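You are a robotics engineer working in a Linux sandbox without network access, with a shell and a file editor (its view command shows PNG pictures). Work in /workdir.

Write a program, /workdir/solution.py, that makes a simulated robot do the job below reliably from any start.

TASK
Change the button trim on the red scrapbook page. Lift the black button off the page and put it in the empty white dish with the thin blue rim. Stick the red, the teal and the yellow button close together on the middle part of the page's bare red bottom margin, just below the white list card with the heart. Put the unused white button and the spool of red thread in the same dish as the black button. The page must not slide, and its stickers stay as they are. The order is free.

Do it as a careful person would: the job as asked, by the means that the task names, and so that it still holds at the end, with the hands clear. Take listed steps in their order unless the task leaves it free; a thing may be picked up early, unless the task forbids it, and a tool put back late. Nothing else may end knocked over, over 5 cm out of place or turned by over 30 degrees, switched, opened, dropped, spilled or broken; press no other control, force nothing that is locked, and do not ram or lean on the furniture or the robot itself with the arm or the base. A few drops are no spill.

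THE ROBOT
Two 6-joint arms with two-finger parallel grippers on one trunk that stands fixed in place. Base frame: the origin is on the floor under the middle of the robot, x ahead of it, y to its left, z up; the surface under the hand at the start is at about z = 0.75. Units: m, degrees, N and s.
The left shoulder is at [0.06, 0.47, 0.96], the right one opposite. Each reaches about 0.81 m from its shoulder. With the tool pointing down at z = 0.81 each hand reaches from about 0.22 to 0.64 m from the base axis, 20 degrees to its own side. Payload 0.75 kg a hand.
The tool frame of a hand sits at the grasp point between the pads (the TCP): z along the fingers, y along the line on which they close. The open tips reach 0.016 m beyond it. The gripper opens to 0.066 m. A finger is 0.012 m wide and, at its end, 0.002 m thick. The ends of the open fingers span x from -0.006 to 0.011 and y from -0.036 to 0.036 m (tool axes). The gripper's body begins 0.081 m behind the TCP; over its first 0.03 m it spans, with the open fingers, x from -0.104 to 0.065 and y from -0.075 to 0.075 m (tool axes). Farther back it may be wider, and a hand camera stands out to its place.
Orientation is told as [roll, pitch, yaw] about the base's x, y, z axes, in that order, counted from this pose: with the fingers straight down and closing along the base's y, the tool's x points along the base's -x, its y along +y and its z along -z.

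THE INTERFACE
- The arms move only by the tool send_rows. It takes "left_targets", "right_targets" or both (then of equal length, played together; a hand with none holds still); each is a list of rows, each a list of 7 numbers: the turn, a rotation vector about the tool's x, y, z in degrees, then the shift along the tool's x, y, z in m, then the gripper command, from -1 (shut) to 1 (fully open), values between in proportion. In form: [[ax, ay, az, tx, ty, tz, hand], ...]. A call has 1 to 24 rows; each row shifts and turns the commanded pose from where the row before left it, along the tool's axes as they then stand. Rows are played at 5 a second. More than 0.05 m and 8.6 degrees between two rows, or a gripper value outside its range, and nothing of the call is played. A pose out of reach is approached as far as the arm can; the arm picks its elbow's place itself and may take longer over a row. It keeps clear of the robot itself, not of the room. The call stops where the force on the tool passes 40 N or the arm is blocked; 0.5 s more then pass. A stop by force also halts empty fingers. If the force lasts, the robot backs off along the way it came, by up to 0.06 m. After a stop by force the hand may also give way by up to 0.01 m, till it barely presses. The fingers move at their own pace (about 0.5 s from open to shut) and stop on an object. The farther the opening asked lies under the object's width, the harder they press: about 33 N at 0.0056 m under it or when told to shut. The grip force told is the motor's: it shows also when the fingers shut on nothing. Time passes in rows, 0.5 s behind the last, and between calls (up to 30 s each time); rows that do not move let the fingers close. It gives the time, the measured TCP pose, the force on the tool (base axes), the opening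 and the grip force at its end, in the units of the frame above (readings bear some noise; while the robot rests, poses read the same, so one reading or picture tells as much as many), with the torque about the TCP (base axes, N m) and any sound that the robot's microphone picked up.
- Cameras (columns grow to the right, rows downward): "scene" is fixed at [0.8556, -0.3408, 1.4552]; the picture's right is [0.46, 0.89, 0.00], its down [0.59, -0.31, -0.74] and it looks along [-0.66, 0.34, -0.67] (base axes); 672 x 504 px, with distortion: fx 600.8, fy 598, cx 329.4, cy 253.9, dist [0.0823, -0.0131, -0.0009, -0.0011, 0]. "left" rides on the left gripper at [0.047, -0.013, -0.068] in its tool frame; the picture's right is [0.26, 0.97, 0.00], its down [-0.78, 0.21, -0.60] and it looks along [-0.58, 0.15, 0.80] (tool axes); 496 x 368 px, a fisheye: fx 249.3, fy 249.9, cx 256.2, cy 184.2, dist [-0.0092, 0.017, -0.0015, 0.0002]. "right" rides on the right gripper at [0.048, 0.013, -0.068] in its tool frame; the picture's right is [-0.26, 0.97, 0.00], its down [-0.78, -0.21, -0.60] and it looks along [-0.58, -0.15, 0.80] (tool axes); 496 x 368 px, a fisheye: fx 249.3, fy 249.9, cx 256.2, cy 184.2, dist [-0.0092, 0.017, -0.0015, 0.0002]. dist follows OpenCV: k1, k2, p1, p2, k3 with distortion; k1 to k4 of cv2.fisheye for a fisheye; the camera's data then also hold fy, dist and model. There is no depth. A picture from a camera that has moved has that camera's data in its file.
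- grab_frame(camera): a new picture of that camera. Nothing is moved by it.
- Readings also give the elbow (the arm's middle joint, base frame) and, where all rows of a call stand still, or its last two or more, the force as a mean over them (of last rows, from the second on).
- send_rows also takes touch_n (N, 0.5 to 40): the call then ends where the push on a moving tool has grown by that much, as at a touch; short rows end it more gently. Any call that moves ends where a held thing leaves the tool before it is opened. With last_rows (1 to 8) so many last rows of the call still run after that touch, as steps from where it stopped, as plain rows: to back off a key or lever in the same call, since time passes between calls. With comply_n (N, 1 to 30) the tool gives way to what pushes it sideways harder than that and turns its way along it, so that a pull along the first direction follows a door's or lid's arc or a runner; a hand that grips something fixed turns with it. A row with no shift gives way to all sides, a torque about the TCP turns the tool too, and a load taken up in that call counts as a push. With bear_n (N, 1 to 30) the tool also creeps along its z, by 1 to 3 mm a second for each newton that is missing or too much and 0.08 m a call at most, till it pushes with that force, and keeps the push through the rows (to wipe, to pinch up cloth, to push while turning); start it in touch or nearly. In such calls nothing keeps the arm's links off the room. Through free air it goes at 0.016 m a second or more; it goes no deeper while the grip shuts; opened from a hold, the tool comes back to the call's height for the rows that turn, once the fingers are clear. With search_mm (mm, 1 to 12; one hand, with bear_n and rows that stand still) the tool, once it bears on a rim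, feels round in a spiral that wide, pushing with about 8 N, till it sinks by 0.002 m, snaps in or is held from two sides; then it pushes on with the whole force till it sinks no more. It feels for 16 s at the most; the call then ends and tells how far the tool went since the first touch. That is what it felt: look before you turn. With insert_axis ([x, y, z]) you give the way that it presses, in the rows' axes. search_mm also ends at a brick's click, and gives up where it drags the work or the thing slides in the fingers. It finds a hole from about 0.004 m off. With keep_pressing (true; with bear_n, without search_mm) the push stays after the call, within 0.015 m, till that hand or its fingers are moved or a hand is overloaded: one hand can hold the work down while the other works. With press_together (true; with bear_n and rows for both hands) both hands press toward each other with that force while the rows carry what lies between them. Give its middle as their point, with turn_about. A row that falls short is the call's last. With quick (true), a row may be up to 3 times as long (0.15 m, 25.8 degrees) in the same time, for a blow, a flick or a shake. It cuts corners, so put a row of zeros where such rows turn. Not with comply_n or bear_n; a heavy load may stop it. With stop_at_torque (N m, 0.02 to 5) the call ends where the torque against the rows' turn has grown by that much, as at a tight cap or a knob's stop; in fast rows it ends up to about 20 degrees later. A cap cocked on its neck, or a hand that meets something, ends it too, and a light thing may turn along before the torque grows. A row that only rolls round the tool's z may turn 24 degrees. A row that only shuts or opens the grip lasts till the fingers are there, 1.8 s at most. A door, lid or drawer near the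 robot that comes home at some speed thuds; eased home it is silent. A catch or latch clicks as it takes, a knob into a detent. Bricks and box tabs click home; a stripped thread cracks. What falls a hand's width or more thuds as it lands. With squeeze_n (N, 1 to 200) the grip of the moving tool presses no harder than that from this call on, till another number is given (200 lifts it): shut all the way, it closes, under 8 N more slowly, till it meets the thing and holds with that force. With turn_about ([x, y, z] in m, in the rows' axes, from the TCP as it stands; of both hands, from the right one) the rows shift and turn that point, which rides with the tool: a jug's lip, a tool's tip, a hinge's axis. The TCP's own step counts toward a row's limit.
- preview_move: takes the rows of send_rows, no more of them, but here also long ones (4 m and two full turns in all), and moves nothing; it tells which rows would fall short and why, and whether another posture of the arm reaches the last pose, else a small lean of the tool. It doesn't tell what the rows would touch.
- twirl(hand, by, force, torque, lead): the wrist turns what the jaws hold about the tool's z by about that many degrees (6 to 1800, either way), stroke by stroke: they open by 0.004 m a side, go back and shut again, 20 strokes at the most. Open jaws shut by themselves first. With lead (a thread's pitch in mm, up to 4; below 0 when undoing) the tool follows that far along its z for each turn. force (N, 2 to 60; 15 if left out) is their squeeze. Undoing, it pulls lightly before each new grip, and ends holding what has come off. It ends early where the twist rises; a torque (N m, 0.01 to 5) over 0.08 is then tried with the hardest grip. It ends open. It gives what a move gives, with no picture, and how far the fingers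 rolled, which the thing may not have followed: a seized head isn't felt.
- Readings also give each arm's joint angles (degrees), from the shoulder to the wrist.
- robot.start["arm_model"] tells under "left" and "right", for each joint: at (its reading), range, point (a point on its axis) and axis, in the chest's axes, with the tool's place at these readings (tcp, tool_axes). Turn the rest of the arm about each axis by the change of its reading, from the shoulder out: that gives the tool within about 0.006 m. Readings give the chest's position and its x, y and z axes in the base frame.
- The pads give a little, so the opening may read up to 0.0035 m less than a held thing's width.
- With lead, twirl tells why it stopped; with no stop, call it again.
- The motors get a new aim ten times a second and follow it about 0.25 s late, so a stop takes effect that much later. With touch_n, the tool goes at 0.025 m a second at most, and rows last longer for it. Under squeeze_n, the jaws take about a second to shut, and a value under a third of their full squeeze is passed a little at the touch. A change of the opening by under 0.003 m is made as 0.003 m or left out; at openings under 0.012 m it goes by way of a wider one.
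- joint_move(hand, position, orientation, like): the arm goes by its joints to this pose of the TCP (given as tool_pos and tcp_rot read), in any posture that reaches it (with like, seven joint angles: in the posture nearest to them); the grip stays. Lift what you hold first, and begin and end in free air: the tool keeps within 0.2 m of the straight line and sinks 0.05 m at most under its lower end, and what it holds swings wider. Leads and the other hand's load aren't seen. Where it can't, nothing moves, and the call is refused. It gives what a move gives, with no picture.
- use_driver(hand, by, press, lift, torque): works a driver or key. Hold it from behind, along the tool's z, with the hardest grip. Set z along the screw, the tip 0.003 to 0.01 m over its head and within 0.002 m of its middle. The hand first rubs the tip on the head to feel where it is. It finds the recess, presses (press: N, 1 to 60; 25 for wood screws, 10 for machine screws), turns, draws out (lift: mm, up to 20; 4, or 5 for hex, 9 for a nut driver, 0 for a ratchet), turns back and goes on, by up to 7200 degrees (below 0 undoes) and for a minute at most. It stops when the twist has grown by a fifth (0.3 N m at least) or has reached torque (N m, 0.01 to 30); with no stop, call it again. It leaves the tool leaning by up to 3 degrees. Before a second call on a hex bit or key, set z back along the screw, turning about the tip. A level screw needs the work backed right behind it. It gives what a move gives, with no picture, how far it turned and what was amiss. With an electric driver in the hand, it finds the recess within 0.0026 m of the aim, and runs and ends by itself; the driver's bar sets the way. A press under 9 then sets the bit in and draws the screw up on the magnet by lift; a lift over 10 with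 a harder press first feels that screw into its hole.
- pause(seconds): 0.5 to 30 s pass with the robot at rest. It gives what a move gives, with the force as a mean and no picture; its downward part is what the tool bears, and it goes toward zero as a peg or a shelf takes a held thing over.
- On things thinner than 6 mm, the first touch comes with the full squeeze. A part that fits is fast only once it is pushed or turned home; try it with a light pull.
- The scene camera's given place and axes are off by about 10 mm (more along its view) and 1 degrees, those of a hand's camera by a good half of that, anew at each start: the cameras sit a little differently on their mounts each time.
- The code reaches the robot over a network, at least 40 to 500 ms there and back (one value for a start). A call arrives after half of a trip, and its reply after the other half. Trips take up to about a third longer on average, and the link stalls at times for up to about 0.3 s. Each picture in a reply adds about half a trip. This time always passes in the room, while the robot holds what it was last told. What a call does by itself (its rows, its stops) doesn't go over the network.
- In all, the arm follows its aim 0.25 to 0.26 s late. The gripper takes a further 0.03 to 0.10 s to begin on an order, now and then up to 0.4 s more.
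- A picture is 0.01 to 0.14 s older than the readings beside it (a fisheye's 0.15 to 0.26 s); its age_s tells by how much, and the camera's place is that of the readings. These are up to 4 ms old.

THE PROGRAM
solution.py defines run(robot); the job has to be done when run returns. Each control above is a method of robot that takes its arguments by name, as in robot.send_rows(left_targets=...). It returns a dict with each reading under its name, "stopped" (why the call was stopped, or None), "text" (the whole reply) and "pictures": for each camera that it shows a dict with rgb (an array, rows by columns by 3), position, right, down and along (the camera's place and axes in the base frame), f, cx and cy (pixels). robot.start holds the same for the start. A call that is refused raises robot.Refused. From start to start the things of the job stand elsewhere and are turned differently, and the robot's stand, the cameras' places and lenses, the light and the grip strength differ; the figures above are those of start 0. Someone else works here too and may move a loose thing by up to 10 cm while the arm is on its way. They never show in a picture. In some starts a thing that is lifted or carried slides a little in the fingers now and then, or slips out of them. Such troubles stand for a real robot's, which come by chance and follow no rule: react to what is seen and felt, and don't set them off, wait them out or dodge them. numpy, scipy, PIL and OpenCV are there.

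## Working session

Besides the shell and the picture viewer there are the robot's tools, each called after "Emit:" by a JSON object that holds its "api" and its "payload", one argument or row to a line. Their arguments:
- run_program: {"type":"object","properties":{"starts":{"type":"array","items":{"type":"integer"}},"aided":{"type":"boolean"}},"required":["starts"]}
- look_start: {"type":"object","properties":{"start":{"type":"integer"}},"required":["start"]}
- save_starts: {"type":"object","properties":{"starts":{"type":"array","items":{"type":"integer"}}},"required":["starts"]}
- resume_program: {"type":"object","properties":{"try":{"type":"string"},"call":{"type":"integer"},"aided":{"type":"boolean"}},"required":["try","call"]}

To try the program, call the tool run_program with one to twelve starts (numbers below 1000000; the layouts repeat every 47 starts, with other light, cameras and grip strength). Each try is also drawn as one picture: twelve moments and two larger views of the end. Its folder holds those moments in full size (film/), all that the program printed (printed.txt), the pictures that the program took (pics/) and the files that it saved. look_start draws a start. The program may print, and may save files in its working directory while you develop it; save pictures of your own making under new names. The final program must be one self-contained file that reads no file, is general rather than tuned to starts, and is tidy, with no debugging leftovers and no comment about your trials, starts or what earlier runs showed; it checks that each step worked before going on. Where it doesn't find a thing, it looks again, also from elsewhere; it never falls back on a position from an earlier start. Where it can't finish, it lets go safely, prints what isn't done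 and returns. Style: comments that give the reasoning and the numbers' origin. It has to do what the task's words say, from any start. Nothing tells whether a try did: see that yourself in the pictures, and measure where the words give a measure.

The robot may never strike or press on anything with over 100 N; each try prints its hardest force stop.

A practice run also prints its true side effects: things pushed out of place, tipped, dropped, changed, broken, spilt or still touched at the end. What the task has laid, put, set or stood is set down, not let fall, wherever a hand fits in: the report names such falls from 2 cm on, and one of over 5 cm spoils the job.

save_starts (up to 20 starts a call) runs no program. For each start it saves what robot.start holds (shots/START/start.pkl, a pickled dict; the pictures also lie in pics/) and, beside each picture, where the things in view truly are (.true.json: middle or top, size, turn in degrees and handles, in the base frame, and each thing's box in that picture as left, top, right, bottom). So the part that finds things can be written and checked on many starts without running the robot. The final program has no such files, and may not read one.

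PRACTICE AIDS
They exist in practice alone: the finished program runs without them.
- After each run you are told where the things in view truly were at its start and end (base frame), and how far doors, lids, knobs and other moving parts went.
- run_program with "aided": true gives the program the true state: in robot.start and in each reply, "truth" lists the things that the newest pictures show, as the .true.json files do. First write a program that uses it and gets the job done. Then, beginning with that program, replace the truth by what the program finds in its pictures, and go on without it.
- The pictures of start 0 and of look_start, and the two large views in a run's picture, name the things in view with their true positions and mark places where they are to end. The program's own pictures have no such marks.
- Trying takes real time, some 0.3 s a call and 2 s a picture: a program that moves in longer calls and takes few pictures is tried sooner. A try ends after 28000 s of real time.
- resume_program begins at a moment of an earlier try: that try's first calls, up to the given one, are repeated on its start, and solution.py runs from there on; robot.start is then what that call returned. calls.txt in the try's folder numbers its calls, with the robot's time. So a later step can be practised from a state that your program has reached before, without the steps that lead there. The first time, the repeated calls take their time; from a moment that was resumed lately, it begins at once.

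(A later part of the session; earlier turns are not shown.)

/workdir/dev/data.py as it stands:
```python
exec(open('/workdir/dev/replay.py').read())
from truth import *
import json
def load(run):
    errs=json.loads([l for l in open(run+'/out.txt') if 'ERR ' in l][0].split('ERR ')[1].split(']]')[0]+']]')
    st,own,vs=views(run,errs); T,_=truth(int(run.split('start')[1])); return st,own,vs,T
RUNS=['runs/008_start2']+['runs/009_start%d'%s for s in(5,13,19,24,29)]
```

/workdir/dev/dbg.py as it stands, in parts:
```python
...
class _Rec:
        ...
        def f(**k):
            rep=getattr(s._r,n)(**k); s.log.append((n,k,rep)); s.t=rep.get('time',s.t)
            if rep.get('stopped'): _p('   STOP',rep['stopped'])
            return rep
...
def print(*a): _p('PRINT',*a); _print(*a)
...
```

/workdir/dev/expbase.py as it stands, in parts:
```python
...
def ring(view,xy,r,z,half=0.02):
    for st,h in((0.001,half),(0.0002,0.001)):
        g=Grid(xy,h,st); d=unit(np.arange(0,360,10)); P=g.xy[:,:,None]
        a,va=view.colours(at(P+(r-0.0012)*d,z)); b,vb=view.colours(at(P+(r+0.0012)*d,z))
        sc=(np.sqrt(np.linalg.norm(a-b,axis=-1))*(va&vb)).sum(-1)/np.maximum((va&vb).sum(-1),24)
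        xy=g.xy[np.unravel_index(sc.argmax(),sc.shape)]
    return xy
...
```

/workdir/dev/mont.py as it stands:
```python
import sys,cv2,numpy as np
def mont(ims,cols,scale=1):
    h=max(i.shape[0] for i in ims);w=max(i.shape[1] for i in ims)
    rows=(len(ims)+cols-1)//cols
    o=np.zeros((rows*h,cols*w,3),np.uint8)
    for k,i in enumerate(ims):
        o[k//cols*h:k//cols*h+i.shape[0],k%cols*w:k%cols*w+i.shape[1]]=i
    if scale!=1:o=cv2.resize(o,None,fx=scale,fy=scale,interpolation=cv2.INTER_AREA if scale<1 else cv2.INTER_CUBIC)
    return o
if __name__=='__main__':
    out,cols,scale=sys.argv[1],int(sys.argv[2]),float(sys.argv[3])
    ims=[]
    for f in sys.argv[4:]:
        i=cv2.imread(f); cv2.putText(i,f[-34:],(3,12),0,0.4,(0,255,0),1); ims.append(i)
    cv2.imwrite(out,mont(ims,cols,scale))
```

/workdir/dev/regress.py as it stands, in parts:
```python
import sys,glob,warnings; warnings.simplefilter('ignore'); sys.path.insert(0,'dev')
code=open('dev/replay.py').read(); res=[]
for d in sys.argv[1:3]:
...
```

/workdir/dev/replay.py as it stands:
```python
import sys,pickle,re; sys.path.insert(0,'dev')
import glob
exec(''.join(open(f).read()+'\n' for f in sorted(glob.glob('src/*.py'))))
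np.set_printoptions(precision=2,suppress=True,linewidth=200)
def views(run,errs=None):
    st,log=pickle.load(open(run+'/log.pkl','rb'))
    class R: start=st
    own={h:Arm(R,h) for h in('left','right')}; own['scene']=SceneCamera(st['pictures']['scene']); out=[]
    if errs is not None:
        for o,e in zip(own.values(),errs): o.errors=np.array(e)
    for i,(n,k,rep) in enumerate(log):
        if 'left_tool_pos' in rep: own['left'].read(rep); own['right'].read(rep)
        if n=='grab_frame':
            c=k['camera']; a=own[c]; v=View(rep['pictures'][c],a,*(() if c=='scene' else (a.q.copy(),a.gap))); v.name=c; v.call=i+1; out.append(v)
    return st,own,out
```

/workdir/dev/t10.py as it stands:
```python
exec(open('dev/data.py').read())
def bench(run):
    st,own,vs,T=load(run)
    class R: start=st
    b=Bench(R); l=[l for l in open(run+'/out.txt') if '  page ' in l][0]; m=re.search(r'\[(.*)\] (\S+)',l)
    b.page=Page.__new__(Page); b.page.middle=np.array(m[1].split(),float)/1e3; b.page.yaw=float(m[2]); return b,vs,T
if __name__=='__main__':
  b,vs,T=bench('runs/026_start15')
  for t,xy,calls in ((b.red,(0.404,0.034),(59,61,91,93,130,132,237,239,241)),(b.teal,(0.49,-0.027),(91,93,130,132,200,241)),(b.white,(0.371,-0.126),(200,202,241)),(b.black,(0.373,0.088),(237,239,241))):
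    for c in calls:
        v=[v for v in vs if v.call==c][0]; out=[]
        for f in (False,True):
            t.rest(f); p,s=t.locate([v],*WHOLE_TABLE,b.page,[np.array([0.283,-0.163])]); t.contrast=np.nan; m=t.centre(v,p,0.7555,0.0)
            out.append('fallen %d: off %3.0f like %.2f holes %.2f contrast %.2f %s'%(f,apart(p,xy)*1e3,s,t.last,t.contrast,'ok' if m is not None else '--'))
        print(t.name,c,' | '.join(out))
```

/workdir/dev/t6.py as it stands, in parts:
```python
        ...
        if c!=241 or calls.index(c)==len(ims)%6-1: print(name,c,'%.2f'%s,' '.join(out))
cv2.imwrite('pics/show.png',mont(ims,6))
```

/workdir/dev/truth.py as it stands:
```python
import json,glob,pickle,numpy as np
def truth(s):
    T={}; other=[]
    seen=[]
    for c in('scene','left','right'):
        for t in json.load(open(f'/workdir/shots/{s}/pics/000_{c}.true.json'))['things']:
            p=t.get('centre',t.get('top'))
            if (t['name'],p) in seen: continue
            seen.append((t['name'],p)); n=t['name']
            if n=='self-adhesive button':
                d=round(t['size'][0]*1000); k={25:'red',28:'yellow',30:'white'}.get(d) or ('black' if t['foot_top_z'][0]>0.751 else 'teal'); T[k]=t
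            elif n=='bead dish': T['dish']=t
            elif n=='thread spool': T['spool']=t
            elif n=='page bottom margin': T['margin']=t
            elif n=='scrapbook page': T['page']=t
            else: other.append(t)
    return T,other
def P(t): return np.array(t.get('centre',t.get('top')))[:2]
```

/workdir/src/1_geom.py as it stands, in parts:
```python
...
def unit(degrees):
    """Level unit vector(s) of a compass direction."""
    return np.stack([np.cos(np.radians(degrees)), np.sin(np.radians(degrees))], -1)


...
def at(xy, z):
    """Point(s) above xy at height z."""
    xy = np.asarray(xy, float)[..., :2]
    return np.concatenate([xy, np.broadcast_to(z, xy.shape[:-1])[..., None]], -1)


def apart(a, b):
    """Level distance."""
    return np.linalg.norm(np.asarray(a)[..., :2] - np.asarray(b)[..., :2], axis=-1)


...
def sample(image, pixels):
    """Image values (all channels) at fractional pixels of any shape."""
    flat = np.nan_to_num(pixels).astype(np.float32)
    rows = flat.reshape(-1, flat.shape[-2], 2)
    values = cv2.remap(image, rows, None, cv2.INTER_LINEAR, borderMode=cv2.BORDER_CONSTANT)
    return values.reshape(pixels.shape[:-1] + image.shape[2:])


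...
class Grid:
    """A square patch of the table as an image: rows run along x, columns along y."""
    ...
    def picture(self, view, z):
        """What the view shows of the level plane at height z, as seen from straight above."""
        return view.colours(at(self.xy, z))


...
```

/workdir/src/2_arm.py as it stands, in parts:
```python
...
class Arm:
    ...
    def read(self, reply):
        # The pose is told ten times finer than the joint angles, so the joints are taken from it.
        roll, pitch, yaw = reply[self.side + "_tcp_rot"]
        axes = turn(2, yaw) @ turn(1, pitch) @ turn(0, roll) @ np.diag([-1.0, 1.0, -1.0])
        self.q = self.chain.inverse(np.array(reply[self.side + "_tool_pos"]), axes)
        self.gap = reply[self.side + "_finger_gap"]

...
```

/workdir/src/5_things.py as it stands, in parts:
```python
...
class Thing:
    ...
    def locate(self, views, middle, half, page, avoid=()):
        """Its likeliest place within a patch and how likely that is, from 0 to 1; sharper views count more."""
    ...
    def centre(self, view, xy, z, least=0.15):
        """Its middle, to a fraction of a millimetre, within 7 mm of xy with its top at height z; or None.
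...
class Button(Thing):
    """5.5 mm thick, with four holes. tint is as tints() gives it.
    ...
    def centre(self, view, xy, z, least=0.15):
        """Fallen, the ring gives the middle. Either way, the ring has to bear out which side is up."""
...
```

```bash
cd /workdir; for s in 31 36; do echo == $s; grep -E 'white|PUT black' runs/029_start$s/out.txt | cut -c1-105 | head -48; done
```

```text
== 31
  28    61   locate white button [515. 331.] 0.67 n13
 182   348 PUT black button at [294.5  48.4] uv [   7.9 -302.8] dish [17.5 13.4]
 182   348 PLAN white button left tilt 32 relay None
 184   356   locate white button [524. 348.] 0.33 n1
 184   356   centre white button dNone
 184   356 PRINT the white button is not where it seemed to be
 188   363   locate white button [540. 354.] 0.34 n1
 188   363   centre white button dNone
 188   363   locate white button [540. 354.] 0.34 n1
 188   363   centre white button dNone
 190   368   locate white button [552. 406.] 0.70 n1
 190   368   centre white button dNone
 190   368   centre white button dNone
 190   368   locate white button [552. 406.] 0.70 n1
 190   368   centre white button dNone
 190   368   centre white button dNone
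 192   372   locate white button [516. 332.] 0.63 n1
 192   372   centre white button dNone
 192   372   centre white button dNone
 192   372   locate white button [516. 332.] 0.63 n1
 192   372   centre white button dNone
 192   372   centre white button dNone
 193   372   locate white button [ 355. -131.] 0.65 n1
 196   382   locate white button [306. -76.] 0.71 n1
 196   382   centre white button d[0.4 0.2]
 196   382 PLAN white button right tilt 32 relay None
 199   393   locate white button [329.4 -94.8] 0.67 n1
 199   393   centre white button d[0.8 1.6]
 199   393 PRINT the white button has been moved
 205   409   locate white button [315.2 -86.2] 0.71 n1
 205   409   centre white button d[-0.6  0.4]
 205   409 PLAN white button right tilt 32 relay None
 207   415   locate white button [317.6 -92.8] 0.71 n1
 207   415   centre white button d[1.6 2. ]
 209   418   centre white button d[-5.4  1.8]
 215   426   centre white button d[ 2.2 -0.4]
 218   432 TOOK white button hold [-1.   0.   1.3]
 219   435 PRINT the white button is not held: the fingers are 21 mm apart
 228   450   locate white button [273.7  10. ] 0.71 n1
 228   450   centre white button d[1.  2.2]
 236   464   locate white button [279.7   9.2] 0.70 n1
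 236   464   centre white button d[-1.4 -0.8]
== 36
  28    56   locate white button [ 281. -271.] 0.44 n13
 254   450 PUT black button at [372.9  40.4] uv [ -37.5 -274.2] dish [16.9 16.4]
 255   450   locate white button [567. 281.] 0.62 n1
 257   455   locate white button [526. 282.] 0.41 n1
 257   455   locate white button [526. 282.] 0.41 n1
 259   459   locate white button [602. 354.] 0.71 n1
 259   459   centre white button dNone
 259   459   locate white button [602. 354.] 0.71 n1
 259   459   centre white button dNone
 261   463   locate white button [566. 280.] 0.53 n1
 261   463   centre white button dNone
 261   463   locate white button [566. 280.] 0.53 n1
 261   463   centre white button dNone
 261   463   locate white button [ 281. -271.] 0.47 n1
 264   468   locate white button [235. -49.] 0.49 n2
 264   468   locate white button [235. -49.] 0.49 n2
 267   473   locate white button [601. 353.] 0.53 n3
 269   478   locate white button [602. 352.] 0.51 n1
 269   478   centre white button dNone
 269   478   locate white button [602. 352.] 0.51 n1
 269   478   centre white button dNone
 271   482   locate white button [602. 354.] 0.68 n1
 271   482   centre white button d[-0.6 -0.2]
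 271   482 PLAN white button left tilt 32 relay None
 273   486   locate white button [566.4 284.8] 0.64 n1
 273   486   centre white button dNone
 273   486   centre white button dNone
 273   486 PRINT the white button is not where it seemed to be
 277   493   locate white button [600.4 352.8] 0.48 n1
 277   493   centre white button dNone
 277   493   locate white button [600.4 352.8] 0.48 n1
 277   493   centre white button dNone
 279   497   locate white button [602.4 354.8] 0.70 n1
 279   497   centre white button d[-0.6 -0.6]
 279   497 PLAN white button left tilt 32 relay None
 281   502   locate white button [566.8 285.2] 0.52 n1
 281   502   centre white button dNone
 281   502   centre white button dNone
 281   502 PRINT the white button is not where it seemed to be
 286   510   locate white button [600.8 353.2] 0.50 n1
 286   510   centre white button dNone
 286   510   centre white button dNone
 286   510   locate white button [600.8 353.2] 0.50 n1
 286   510   centre white button dNone
 286   510   centre white button dNone
 288   514   locate white button [600.8 353.2] 0.68 n1
 288   514   centre white button d[0.8 1. ]
 288   514 PLAN white button left tilt 32 relay None
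```

```bash
cd /workdir; grep -E 'white' runs/029_start36/out.txt | grep -v dNone| cut -c1-90 | tail -8; python3 - <<'E'
exec(open('dev/data.py').read())
from mont import mont
ims=[]
for run,items in (('runs/029_start31',((196,(0.306,-0.076)),(207,(0.3176,-0.0928)),(236,(0.2797,0.009)),(193,(0.345,-0.296)),(192,(0.516,0.332)))),('runs/029_start36',((271,(0.602,0.354)),(273,(0.566,0.285)),(261,(0.281,-0.271)),(264,(0.235,-0.049)),(288,(0.601,0.353))))):
    st,own,vs,T=load(run)
    for c,xy in items:
        v=[v for v in vs if v.call==c][0]; im=np.uint8(Grid(np.array(xy),0.035,0.00028).picture(v,0.7555)[0][...,::-1]).copy(); cv2.putText(im,'%d %s'%(c,v.name),(5,15),0,0.5,(0,255,0),1); ims.append(im)
cv2.imwrite('pics/show.png',mont(ims,5))
E
```

```text
 354   669   locate white button [486.8 344.6] 0.45 n1
 356   673   locate white button [602.8 354.6] 0.69 n1
 356   673   locate white button [602.8 354.6] 0.69 n1
 358   677   locate white button [600.8 352.6] 0.48 n1
 358   677   locate white button [600.8 352.6] 0.48 n1
 359   677   locate white button [323.  17.] 0.59 n1
 361   683   locate white button [346.  24.] 0.71 n1
 361   683   centre white button d[-0.2 -0.2]Traceback (most recent call last):
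  File "<stdin>", line 5, in <module>
  File "<string>", line 6, in load
  File "/workdir/dev/truth.py", line 6, in truth
    for t in json.load(open(f'/workdir/shots/{s}/pics/000_{c}.true.json'))['things']:
                       ~~~~^^^^^^^^^^^^^^^^^^^^^^^^^^^^^^^^^^^^^^^^^^^^^^
FileNotFoundError: [Errno 2] No such file or directory: '/workdir/shots/31/pics/000_scene.true.json'
```

View /workdir/pics/show.png

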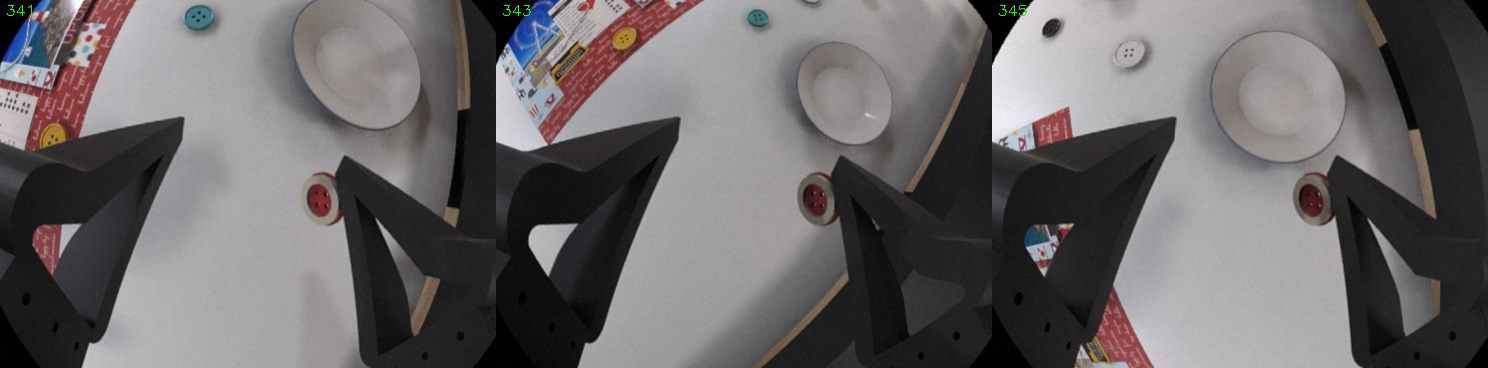

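Emit:
{"api": "save_starts", "payload": {
  "starts": [30,31,32,33,34,35,36]
}}

```text
shots/30: start.pkl, pics/000_scene.true.json, pics/000_right.true.json, pics/000_left.true.json
shots/31: start.pkl, pics/000_scene.true.json, pics/000_right.true.json, pics/000_left.true.json
shots/32: start.pkl, pics/000_scene.true.json, pics/000_right.true.json, pics/000_left.true.json
shots/33: start.pkl, pics/000_scene.true.json, pics/000_right.true.json, pics/000_left.true.json
shots/34: start.pkl, pics/000_scene.true.json, pics/000_right.true.json, pics/000_left.true.json
shots/35: start.pkl, pics/000_scene.true.json, pics/000_right.true.json, pics/000_left.true.json
shots/36: start.pkl, pics/000_scene.true.json, pics/000_right.true.json, pics/000_left.true.json
```

```bash
cd /workdir; cat > dev/patches.py <<'E'
exec(open('dev/data.py').read())
from mont import mont
def patches(groups,cols=5,z=0.7555):
  ims=[]
  for run,items in groups:
    st,own,vs,T=load(run)
    for c,xy in items:
        v=[v for v in vs if v.call==c][0]; im=np.uint8(Grid(np.array(xy),0.035,0.00028).picture(v,z)[0][...,::-1]).copy(); cv2.putText(im,'%d %s'%(c,v.name),(5,15),0,0.5,(0,255,0),1); ims.append(im)
  cv2.imwrite('pics/show.png',mont(ims,cols))
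E
python3 - <<'E'
exec(open('dev/patches.py').read())
patches((('runs/029_start31',((196,(0.306,-0.076)),(207,(0.3176,-0.0928)),(236,(0.2797,0.009)),(193,(0.345,-0.296)),(192,(0.516,0.332)))),('runs/029_start36',((271,(0.602,0.354)),(273,(0.566,0.285)),(261,(0.281,-0.271)),(264,(0.235,-0.049)),(288,(0.601,0.353))))))
E
```

```text
(no output)
```

View /workdir/pics/show.png

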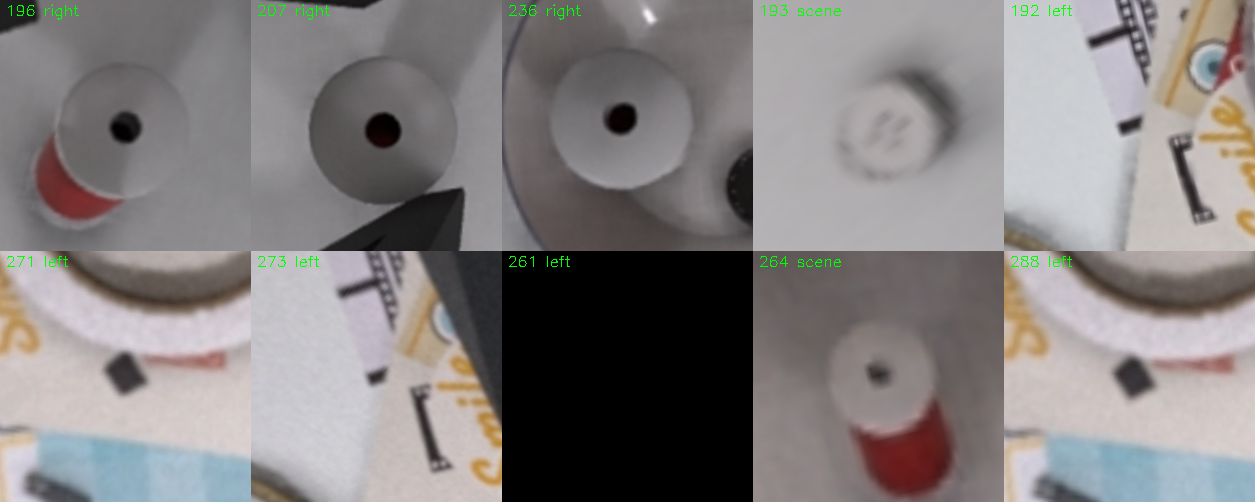

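```bash
cd /workdir; cat > dev/t12.py <<'E'
# candidates for the white button in all logged hand views
from t10 import *
import warnings,glob; warnings.simplefilter('ignore')
runs=sorted(glob.glob('runs/02[2389]_*'))[int(sys.argv[1])::2]; out=[]
for run in runs:
    b,vs,T=bench(run); t=b.white; lines=open(run+'/out.txt').read().split('\n')
    for v in vs:
        if v.name=='scene' or v.position[2]>1.06: continue
        avoid=[]
        for k in range(2):
            p,s=t.locate([v],v.position[:2],0.14,b.page,avoid)
            if s<0.5: break
            avoid.append(p); m=t.centre(v,p,0.7555,0.3)
            if m is None: continue
            g=Grid(m,0.025,0.0002); rgb,ok=g.picture(v,0.7555)
            out.append(dict(run=run,call=v.call,xy=m,like=s,rgb=np.uint8(rgb),ok=ok,start=apart(m,P(T['white'])),pix=np.linalg.norm(v.position-at(m,0.7555))/v.focal[0]))
pickle.dump(out,open('/tmp/cand%s.pkl'%sys.argv[1],'wb')); print(len(runs),len(out))
E
time (python3 dev/t12.py 0 & python3 dev/t12.py 1; wait)
```

```text
15 272
14 269
real	1m27.154s
user	2m37.704s
sys	0m6.414s
```

```bash
cd /workdir; cat > dev/t13.py <<'E'
exec(open('dev/replay.py').read())
from mont import mont
C=pickle.load(open('/tmp/cand0.pkl','rb'))+pickle.load(open('/tmp/cand1.pkl','rb'))
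class V:
    def __init__(s,c): s.c=c; s.rgb=np.float32(c['rgb'])
    def colours(s,p):
        px=((p[...,:2]-s.c['xy']+0.025)/0.0002)[...,::-1]; return sample(s.rgb,px),sample(np.float32(s.c['ok']),px)>0.99
t=Button('w',0.03,(0,0))
def score(c):
    lo,hi=0,1
    for i in range(5):
        m=(lo+hi)/2
        if t.centre(V(c),c['xy'],0.7555,m) is None: hi=m
        else: lo=m
    return lo
for c in C:
    v=V(c); ring=lambda r,n=24:np.log(v.colours(at(c['xy']+r*unit(np.arange(n)*360/n)[None],0))[0][0].max(-1)+8)
    c['score']=score(c); face=np.median(ring(0.007)); c['mid']=face-ring(0.0007).mean()
    h=ring(0.0038,48); f=np.fft.rfft(h-h.mean()); c['four']=abs(f[4])**2/ (abs(f[1:])**2).sum(); c['amp']=abs(f[4])/24
pickle.dump(C,open('/tmp/cand.pkl','wb'))
C=[c for c in C if c['score']>0.5]; C.sort(key=lambda c:c['four']); print(len(C))
ims=[]
for c in C[:72]+C[72::20][:12]:
    im=cv2.resize(c['rgb'][25:-25,25:-25,::-1],(120,120)); cv2.putText(im,'%.2f m%.2f'%(c['score'],c['mid']),(2,12),0,0.42,(0,255,0),1); cv2.putText(im,'f%.2f a%.2f'%(c['four'],c['amp']),(2,115),0,0.42,(0,255,255),1); ims.append(im)
cv2.imwrite('pics/show.png',mont(ims,12))
E
python3 dev/t13.py
```

```text
489
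```

View /workdir/pics/show.png

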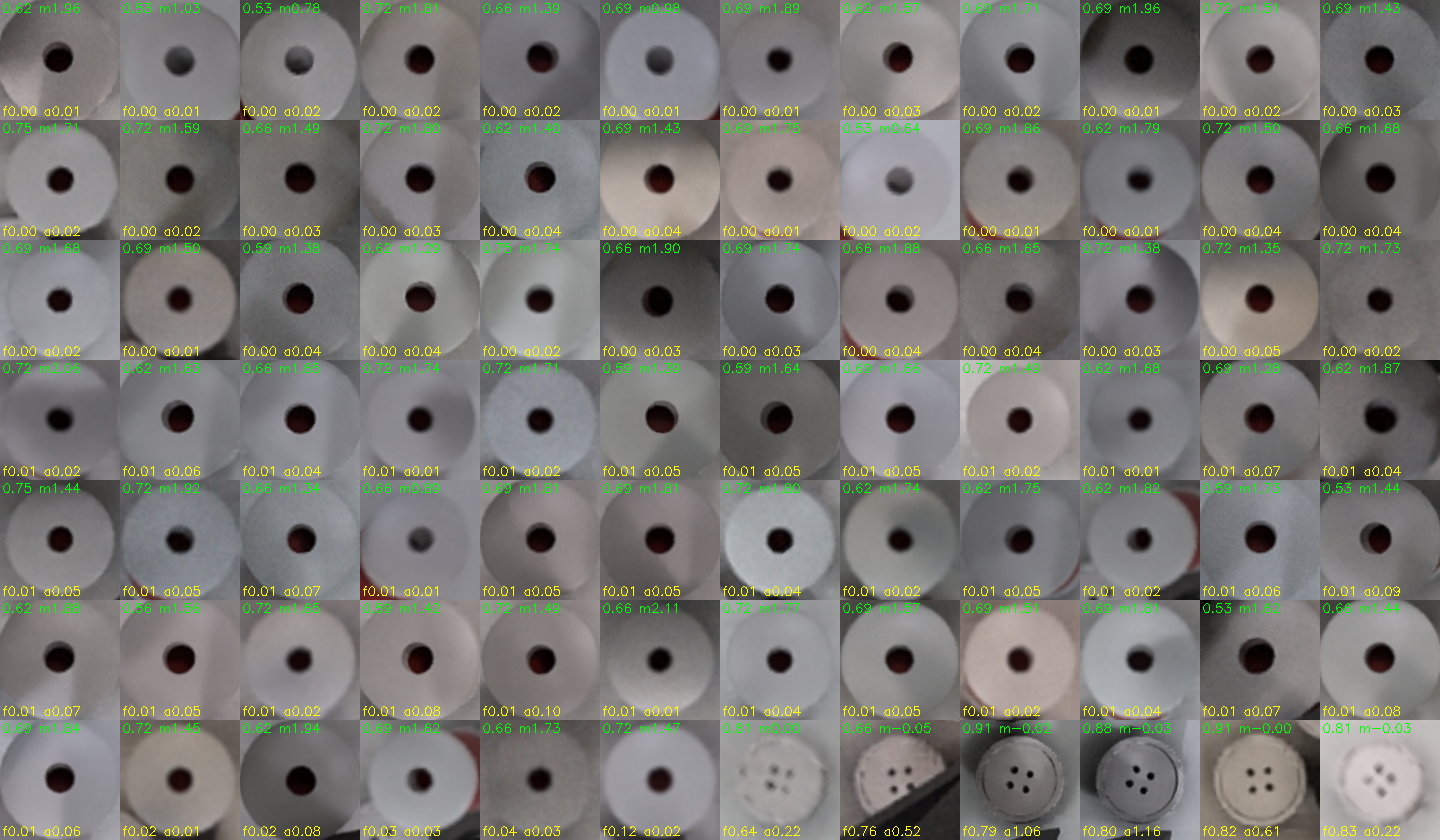

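```bash
cd /workdir && wc -l src/*.py && cat src/5_things.py
```

```text
  222 src/1_geom.py
  180 src/2_arm.py
  136 src/3_calib.py
  108 src/4_page.py
  285 src/5_things.py
   97 src/6_plan.py
  224 src/7_bench.py
  326 src/8_job.py
 1578 total
# ---------------------------------------------------------------- the loose things

class Flat:
    """A view flattened at one height, in millimetres, for asking what lies around every second point of it."""

    RIM = 60        # the widest circle that is asked for

    def __init__(self, view, grid, z):
        self.view, self.xy = view, grid.xy[::2, ::2]
        rgb, valid = grid.picture(view, z)
        rgb[~valid] = np.nan
        self.red, self.blue = tints(rgb)
        # Log brightness, 0 for the white table, which fills the brightest tenth of any picture.
        self.light = np.log((rgb.max(-1) + 8) / np.percentile(view.rgb.max(-1), 90))
        rays = at(self.xy, z) - view.position
        distance = np.linalg.norm(rays, axis=-1)
        self.pixel = distance * np.sqrt(distance / abs(rays[..., 2])) / view.focal[0]       # what a pixel covers
        self.slant = apart(rays, (0, 0)) / abs(rays[..., 2])

    def around(self, image, radius, count=24):
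        """The image's values at count places on a circle about each point, along the first axis."""
        padded, (rows, columns) = np.pad(image, self.RIM, constant_values=np.nan), image.shape
        steps = self.RIM + np.round(1000 * radius * unit(np.arange(count) * 360 / count)).astype(int)
        return np.stack([padded[i:i + rows:2, j:j + columns:2] for i, j in steps])

    def tinted(self, tint):
        """1 where the colour has the given hue, though gloss may halve its strength; no tint stands for grey."""
        strength = np.hypot(*tint)
        if not strength:
            return ramp(np.hypot(self.red, self.blue), 0.3, 0.17)       # lamps and cameras tinge a grey by 0.1
        along = (self.red * tint[0] + self.blue * tint[1]) / strength
        across = (self.red * tint[1] - self.blue * tint[0]) / strength
        return ramp(along / strength, 0.3, 0.5) * ramp(abs(across), 0.35, 0.2)

    def pale(self):
        """1 for white, even in the hand's shadow, which leaves a third of the light."""
        return self.tinted((0, 0)) * ramp(self.light, -1.5, -1.1)

    def even(self, radius):
        """Like around: 1 where the circle is within 15 % of its mean brightness."""
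        light = self.around(self.light, radius)
        return ramp(abs(light - share(light)), 0.3, 0.15)

    def darkest(self):
        return cv2.erode(np.nan_to_num(self.light, nan=9), np.ones((3, 3))) + 0 * self.light


def share(evidence, least=0.5):
    """Mean over a circle; NaN where less than that part of the circle is in view."""
    count = np.isfinite(evidence).sum(0)
    return np.nansum(evidence, 0) / np.where(count >= least * len(evidence), count, np.nan)


class Thing:
    """Something round. xy is its last known place, floor the height that it stands on, and seen tells
    whether a picture has shown it there.

    The fingertips take it GRIP_HEIGHT above its floor and GRIP_AHEAD beyond its middle, come down with
    ROOM to spare on either side, and let it go RELEASE above its new floor.
    """

    dark = False

    def __init__(self, name, diameter, height):
        self.name, self.radius, self.height = name, diameter / 2, height
        self.widths = diameter, diameter        # the least and the most that the jaws may find of it
        self.xy, self.floor, self.seen = None, TABLE, False
        self.rest(fallen=False)

    @property
    def top(self):
        return self.floor + self.height

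    def surface(self, distance):
        """The height of its top at this distance from its middle."""
        return self.top

    def rest(self, fallen):
        """Take it to be upright, or as it may come to lie after a slip."""
        self.fallen = fallen

    def postures(self):
        """Steps through the two ways in which it may rest; it stays in the one at which the caller stops."""
        for _ in range(2):
            yield
            self.rest(not self.fallen)

    def askew(self, heading):
        """By how many degrees jaws of this heading miss the way in which it has to be taken."""
        return 0.0

    def locate(self, views, middle, half, page, avoid=()):
        """Its likeliest place within a patch and how likely that is, from 0 to 1; sharper views count more."""
        grid = Grid(middle, np.asarray(half) + self.radius + 0.006, 0.001)
        total, weights = 0, 1e-9
        for view in views:
            flat = Flat(view, grid, self.top)
            likeness = self.likeness(flat, page)
            weight = np.isfinite(likeness) * np.minimum(0.0012 / flat.pixel, 1) ** 3
            total, weights = total + np.nan_to_num(likeness) * weight, weights + weight
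        score = total / (weights + 0.05) * (abs(flat.xy - np.asarray(middle)[:2]) <= half).all(-1)
        for spot in avoid:
            score[apart(flat.xy, spot) < 0.02] = 0
        best = np.unravel_index(score.argmax(), score.shape)
        return flat.xy[best], score[best]

    def centre(self, view, xy, z, least=0.15):
        """Its middle, to a fraction of a millimetre, within 7 mm of xy with its top at height z; or None.

        The holes give it: whatever shows through them differs from the plain face around them. The match
        runs up to 1 and must reach least.
        """
        plain = self.radius - 0.003
        grid, patch = Grid(xy, plain + 0.007, 0.0002), Grid((0, 0), plain, 0.0002)
        rgb, valid = grid.picture(view, z)
        smooth = cv2.medianBlur(rgb.astype(np.uint8), 2 * round(2.5 * self.HOLE / grid.step) + 1)
        contrast = abs(np.log((rgb + 8) / (smooth + 8.0))).mean(-1)
        odd = np.float32(valid * ramp(contrast, self.HOLE_CONTRAST / 5, self.HOLE_CONTRAST))
        scores = []
        for angle in range(0, 90, 10):
            distance = apart(patch.xy[..., None, :], self.HOLE_RING * unit(angle + np.arange(4) * 90)).min(-1)
            holes, face = distance < self.HOLE, (distance > self.HOLE) & (apart(patch.xy, (0, 0)) < plain)
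            scores.append(cv2.filter2D(odd, -1, holes / holes.sum() - 2 * face / face.sum()))
        score = np.max(scores, 0) * (apart(grid.xy, xy) < 0.007)
        return grid.xy.reshape(-1, 2)[score.argmax()] if score.max() > least else None


class Button(Thing):
    """5.5 mm thick, with four holes. tint is as tints() gives it.

    Fallen, it lies on its face and shows a pale ring of glue from 0.6 to 0.95 of its radius.
    """

    HOLE, HOLE_RING, HOLE_CONTRAST = 0.00115, 0.0038, 0.2
    # It is let go just clear of the page: while it is both held and stuck, the arm's tremor would move the page.
    GRIP_HEIGHT, GRIP_AHEAD, ROOM, RELEASE = 0.0025, 0.0, 0.0045, 0.0035

    def __init__(self, name, diameter, tint, dark=False):
        self.tint, self.dark, self.white = tint, dark, not (dark or any(tint))
        super().__init__(name, diameter, 0.0055)

    def rest(self, fallen):
        self.fallen = fallen and not self.white     # the white one looks much the same from either side

    def likeness(self, flat, page):
        colour, darkest = flat.tinted(self.tint), flat.darkest()
        if not any(self.tint):
            colour *= abs(self.dark - ramp(flat.light, -1.3, -0.95))
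        if self.fallen:
            return self.back_likeness(flat, colour)
        face = flat.around(flat.light, 0.0078)      # between the holes and the raised rim
        plain = share(flat.around(colour, 0.0078) * flat.around(colour, 0.75 * self.radius) * flat.even(0.0078))
        if self.white:      # white on white shows only by the ring of shade around it, 5 to 20 % deep
            beyond = flat.around(flat.light, self.radius + 0.01)
            shade = np.minimum(face, beyond + 0.04) - flat.around(darkest, self.radius + 0.001)
            outline = share(ramp(shade, 0.02, 0.07) * ramp(abs(beyond - share(beyond)), 0.4, 0.2)) ** 3
            outline *= ramp(share(face) - share(flat.around(darkest, 0.003)), 0.01, 0.06)
        else:
            outline = share(1 - flat.around(colour, self.radius + 0.005)) ** 2
        # Four dark spots a quarter turn apart, at any of six turns, with the face's own colour between them.
        spots = flat.around(darkest, self.HOLE_RING).reshape(4, 6, *face.shape[1:]).max(0)
        between = np.roll(flat.around(flat.light, self.HOLE_RING), 3, 0).reshape(4, 6, *face.shape[1:]).mean(0)
        holes = np.nan_to_num(ramp((np.minimum(between, share(face)) - spots).max(0), 0.05, 0.3))
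        # The page's print has all colours, so there the holes have to show.
        unprinted = ~page.covers(flat.xy, 0.005) | self.dark
        likeness = np.fmax(unprinted * plain * outline * (0.7 + 0.3 * holes), 0.75 * plain ** 4 * holes)
        return likeness * page.blank(flat.xy) if self.white else likeness

    def back_likeness(self, flat, colour):
        """Its colour within the ring, which is evenly pale and some 10 % less blue than the table."""
        ring = 0.77 * self.radius
        core = share(flat.around(colour, 0.001) * flat.around(colour, 0.4 * self.radius))
        pale = share(flat.around(flat.pale(), ring) * flat.even(ring))
        beige = ramp(share(flat.around(flat.blue, self.radius + 0.005) - flat.around(flat.blue, ring)), 0.02, 0.05)
        return (core * pale) ** 3 * beige

    def centre(self, view, xy, z, least=0.15):
        """Fallen, the ring gives the middle. Either way, the ring has to bear out which side is up."""
        if self.fallen:
            grid, patch = Grid(xy, self.radius + 0.007, 0.0004), Grid((0, 0), 0.014, 0.0004)
            core, disc = (apart(patch.xy, (0, 0)) < part * self.radius for part in (0.57, 0.9))
            ring, light = disc & ~core, np.log(grid.picture(view, z)[0].min(-1) + 8)
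            score = cv2.filter2D(light, -1, ring / ring.sum() - core / core.sum())
            middle = grid.xy.reshape(-1, 2)[(score * (apart(grid.xy, xy) < 0.007)).argmax()]
        else:
            middle = super().centre(view, xy, z, least)
        if middle is None:
            return None
        # In its darkest channel the ring is brighter than the core by 0.7 and more; a face varies by under 0.3.
        circles = np.multiply.outer((0.005, 0.77 * self.radius), unit(np.arange(0, 360, 15)))
        rgb, shown = view.colours(at(middle + circles, z))
        core, ring = np.log(rgb.min(-1) + 8)
        ringed = (ring > core + 0.4)[shown.all(0)]
        return middle if (ringed.sum() > 0.8 * len(ringed)) == self.fallen else None


class Spool(Thing):
    """43 mm long: red thread, 25 mm thick and 32 mm long, between white flanges of 28 mm with a hole.

    It stands, but after a slip it may lie along the compass direction axis; its top is then taken to be at
    the height of that axis, where its outline is widest.
    """

    HOLE, HOLE_RING, HOLE_CONTRAST = 0.00325, 0.0, 1.0      # the hole is far darker than any shade on the top

    def __init__(self):
        super().__init__("spool", 0.028, 0.043)
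        self.widths, self.axis = (0.017, 0.028), 0.0        # the jaws sink into the thread as far as its core

    def rest(self, fallen):
        self.fallen = fallen
        self.radius, self.height = (0.026, 0.014) if fallen else (0.014, 0.043)
        # The leaning pads cross its middle a little above the tips. Lying, it may come down on a button.
        self.GRIP_HEIGHT, self.GRIP_AHEAD, self.ROOM, self.RELEASE = (
            (0.008, 0.003, 0.0, 0.007) if fallen else (0.018, 0.005, 0.01, -0.0005))

    def surface(self, distance):
        return self.top + self.fallen * self.height

    def askew(self, heading):
        return self.fallen * abs(wrap(2 * (heading - self.axis))) / 2

    def likeness(self, flat, page):
        return self.lying_likeness(flat, page) if self.fallen else self.standing_likeness(flat, page)

    def standing_likeness(self, flat, page):
        plain = share(flat.around(flat.pale(), 0.009) * flat.even(0.009))
        depth = share(flat.around(flat.light, 0.009)) - flat.around(flat.light, 0.001, 4).max(0)
        # Seen aslant, the thread shows beside the top; from straight above, the hole is black.
        toward = flat.view.position[:2] - flat.xy
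        toward /= np.linalg.norm(toward, axis=-1)[..., None] + 1e-9
        (thread, seen), (left, _), (right, _) = (
            flat.view.colours(at(flat.xy + 0.012 * toward + aside * toward[..., ::-1] * (1, -1), self.floor + 0.014))
            for aside in (0, 0.02, -0.02))
        thread = redness(thread) * (1 - 0.6 * np.maximum(redness(left), redness(right)))
        aslant = np.where(seen, thread * ramp(depth, 0.03, 0.2), np.nan)
        likeness = plain * np.where(flat.slant > 0.25, aslant, ramp(depth, 0.5, 1.0))
        return likeness * np.where(page.covers(flat.xy), 0.6, 1) * page.blank(flat.xy)

    @staticmethod
    def lying_likeness(flat, page):
        """A red patch that is longer than the red button is wide. Seen well aslant, a standing spool is one, too."""
        red = ramp(flat.red, 0.35, 0.6) * ramp(flat.blue, -0.45, -0.25)
        ends = np.nan_to_num(flat.around(red, 0.015)).reshape(2, 12, *flat.slant.shape).min(0)
        patch = share(flat.around(red, 0.009)) ** 2 * ramp(ends.mean(0), 0.1, 0.4)
        on_white = share(flat.around(flat.pale(), 0.025)) ** 2
        return np.where(flat.slant < 0.7, patch * on_white * ~page.covers(flat.xy), np.nan)

    def centre(self, view, xy, z, least=0.15):
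        """Lying, the oblong of its thread gives the middle and the axis; the red button would fill 60 % of it."""
        if not self.fallen:
            return super().centre(view, xy, z, least)
        grid, patch = Grid(xy, 0.034, 0.0005), Grid((0, 0), 0.027, 0.0005)
        rgb, valid = grid.picture(view, z)
        angles, scores = range(0, 180, 5), []
        for angle in angles:
            beyond = (abs(patch.xy @ turn(2, angle)[:2, :2]) - (0.016, 0.013)).max(-1)
            thread, edge = beyond < 0, (beyond > 0) & (beyond < 0.004)
            scores.append(cv2.filter2D(np.float32(valid * redness(rgb)), -1, thread / thread.sum() - edge / edge.sum()))
        score = (np.array(scores) - 0.6) / 0.4 * (apart(grid.xy, xy) < 0.007)
        best = np.unravel_index(score.argmax(), score.shape)
        if score[best] <= least:
            return None
        self.axis = angles[best[0]]
        return grid.xy[best[1:]]


class Dish(Thing):
    """A shallow white bowl; found by touch, its flat bottom is 8 mm above the table and 60 mm wide."""

    BOTTOM, FLAT = 0.008, 0.03

    def surface(self, distance):
        return self.floor + np.interp(distance, (self.FLAT, self.radius), (self.BOTTOM, self.height))

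    def likeness(self, flat, page):
        """The blue rim is thinner than a pixel: it shows as a faint dark line around an even white wall."""
        white = flat.tinted((0, 0)) * ramp(flat.light, -1.6, -1.2)
        inside, farther_in = (flat.around(flat.light, self.radius - inset, 36) for inset in (0.0055, 0.0105))
        line = inside - flat.around(flat.darkest(), self.radius - 0.001, 36)
        rim = ramp(line, 0.04, 0.14) * ramp(abs(inside - farther_in), 0.2, 0.1)
        # Fingers that are over it hide most of the rim; away from its known place, a short arc may be a shadow's.
        known = self.xy is not None and apart(flat.xy, self.xy) < 0.015
        rim = share(rim * flat.around(white, self.radius - 0.0055, 36), np.where(known, 0.3, 0.55))
        return rim ** 2 * np.nan_to_num(share(flat.around(white, 0.038)), nan=1)
```

```bash
cd /workdir && cat dev/t12.py; cat dev/t13.py; cat dev/t10.py; ls runs | tail -40
```

```text
# candidates for the white button in all logged hand views
from t10 import *
import warnings,glob; warnings.simplefilter('ignore')
runs=sorted(glob.glob('runs/02[2389]_*'))[int(sys.argv[1])::2]; out=[]
for run in runs:
    b,vs,T=bench(run); t=b.white; lines=open(run+'/out.txt').read().split('\n')
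    for v in vs:
        if v.name=='scene' or v.position[2]>1.06: continue
        avoid=[]
        for k in range(2):
            p,s=t.locate([v],v.position[:2],0.14,b.page,avoid)
            if s<0.5: break
            avoid.append(p); m=t.centre(v,p,0.7555,0.3)
            if m is None: continue
            g=Grid(m,0.025,0.0002); rgb,ok=g.picture(v,0.7555)
            out.append(dict(run=run,call=v.call,xy=m,like=s,rgb=np.uint8(rgb),ok=ok,start=apart(m,P(T['white'])),pix=np.linalg.norm(v.position-at(m,0.7555))/v.focal[0]))
pickle.dump(out,open('/tmp/cand%s.pkl'%sys.argv[1],'wb')); print(len(runs),len(out))
exec(open('dev/replay.py').read())
from mont import mont
C=pickle.load(open('/tmp/cand0.pkl','rb'))+pickle.load(open('/tmp/cand1.pkl','rb'))
class V:
    def __init__(s,c): s.c=c; s.rgb=np.float32(c['rgb'])
    def colours(s,p):
        px=((p[...,:2]-s.c['xy']+0.025)/0.0002)[...,::-1]; return sample(s.rgb,px),sample(np.float32(s.c['ok']),px)>0.99
t=Button('w',0.03,(0,0))
def score(c):
    lo,hi=0,1
    for i in range(5):
        m=(lo+hi)/2
        if t.centre(V(c),c['xy'],0.7555,m) is None: hi=m
        else: lo=m
    return lo
for c in C:
    v=V(c); ring=lambda r,n=24:np.log(v.colours(at(c['xy']+r*unit(np.arange(n)*360/n)[None],0))[0][0].max(-1)+8)
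    c['score']=score(c); face=np.median(ring(0.007)); c['mid']=face-ring(0.0007).mean()
    h=ring(0.0038,48); f=np.fft.rfft(h-h.mean()); c['four']=abs(f[4])**2/ (abs(f[1:])**2).sum(); c['amp']=abs(f[4])/24
pickle.dump(C,open('/tmp/cand.pkl','wb'))
C=[c for c in C if c['score']>0.5]; C.sort(key=lambda c:c['four']); print(len(C))
ims=[]
for c in C[:72]+C[72::20][:12]:
    im=cv2.resize(c['rgb'][25:-25,25:-25,::-1],(120,120)); cv2.putText(im,'%.2f m%.2f'%(c['score'],c['mid']),(2,12),0,0.42,(0,255,0),1); cv2.putText(im,'f%.2f a%.2f'%(c['four'],c['amp']),(2,115),0,0.42,(0,255,255),1); ims.append(im)
cv2.imwrite('pics/show.png',mont(ims,12))
exec(open('dev/data.py').read())
def bench(run):
    st,own,vs,T=load(run)
    class R: start=st
    b=Bench(R); l=[l for l in open(run+'/out.txt') if '  page ' in l][0]; m=re.search(r'\[(.*)\] (\S+)',l)
    b.page=Page.__new__(Page); b.page.middle=np.array(m[1].split(),float)/1e3; b.page.yaw=float(m[2]); return b,vs,T
if __name__=='__main__':
  b,vs,T=bench('runs/026_start15')
  for t,xy,calls in ((b.red,(0.404,0.034),(59,61,91,93,130,132,237,239,241)),(b.teal,(0.49,-0.027),(91,93,130,132,200,241)),(b.white,(0.371,-0.126),(200,202,241)),(b.black,(0.373,0.088),(237,239,241))):
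    for c in calls:
        v=[v for v in vs if v.call==c][0]; out=[]
        for f in (False,True):
            t.rest(f); p,s=t.locate([v],*WHOLE_TABLE,b.page,[np.array([0.283,-0.163])]); t.contrast=np.nan; m=t.centre(v,p,0.7555,0.0)
            out.append('fallen %d: off %3.0f like %.2f holes %.2f contrast %.2f %s'%(f,apart(p,xy)*1e3,s,t.last,t.contrast,'ok' if m is not None else '--'))
        print(t.name,c,' | '.join(out))
019_start7
020_start6
020_start7
021_start10
021_start7
022_start11
022_start12
022_start14
022_start29
022_start7
022_start9
023_start15
023_start16
023_start17
023_start18
023_start20
023_start21
023_start22
023_start23
024_start15
025_start15
026_start15
027_start10
027_start18
027_start6
028_start13
028_start19
028_start24
028_start25
028_start26
028_start27
028_start28
028_start3
029_start30
029_start31
029_start32
029_start33
029_start34
029_start35
029_start36
```

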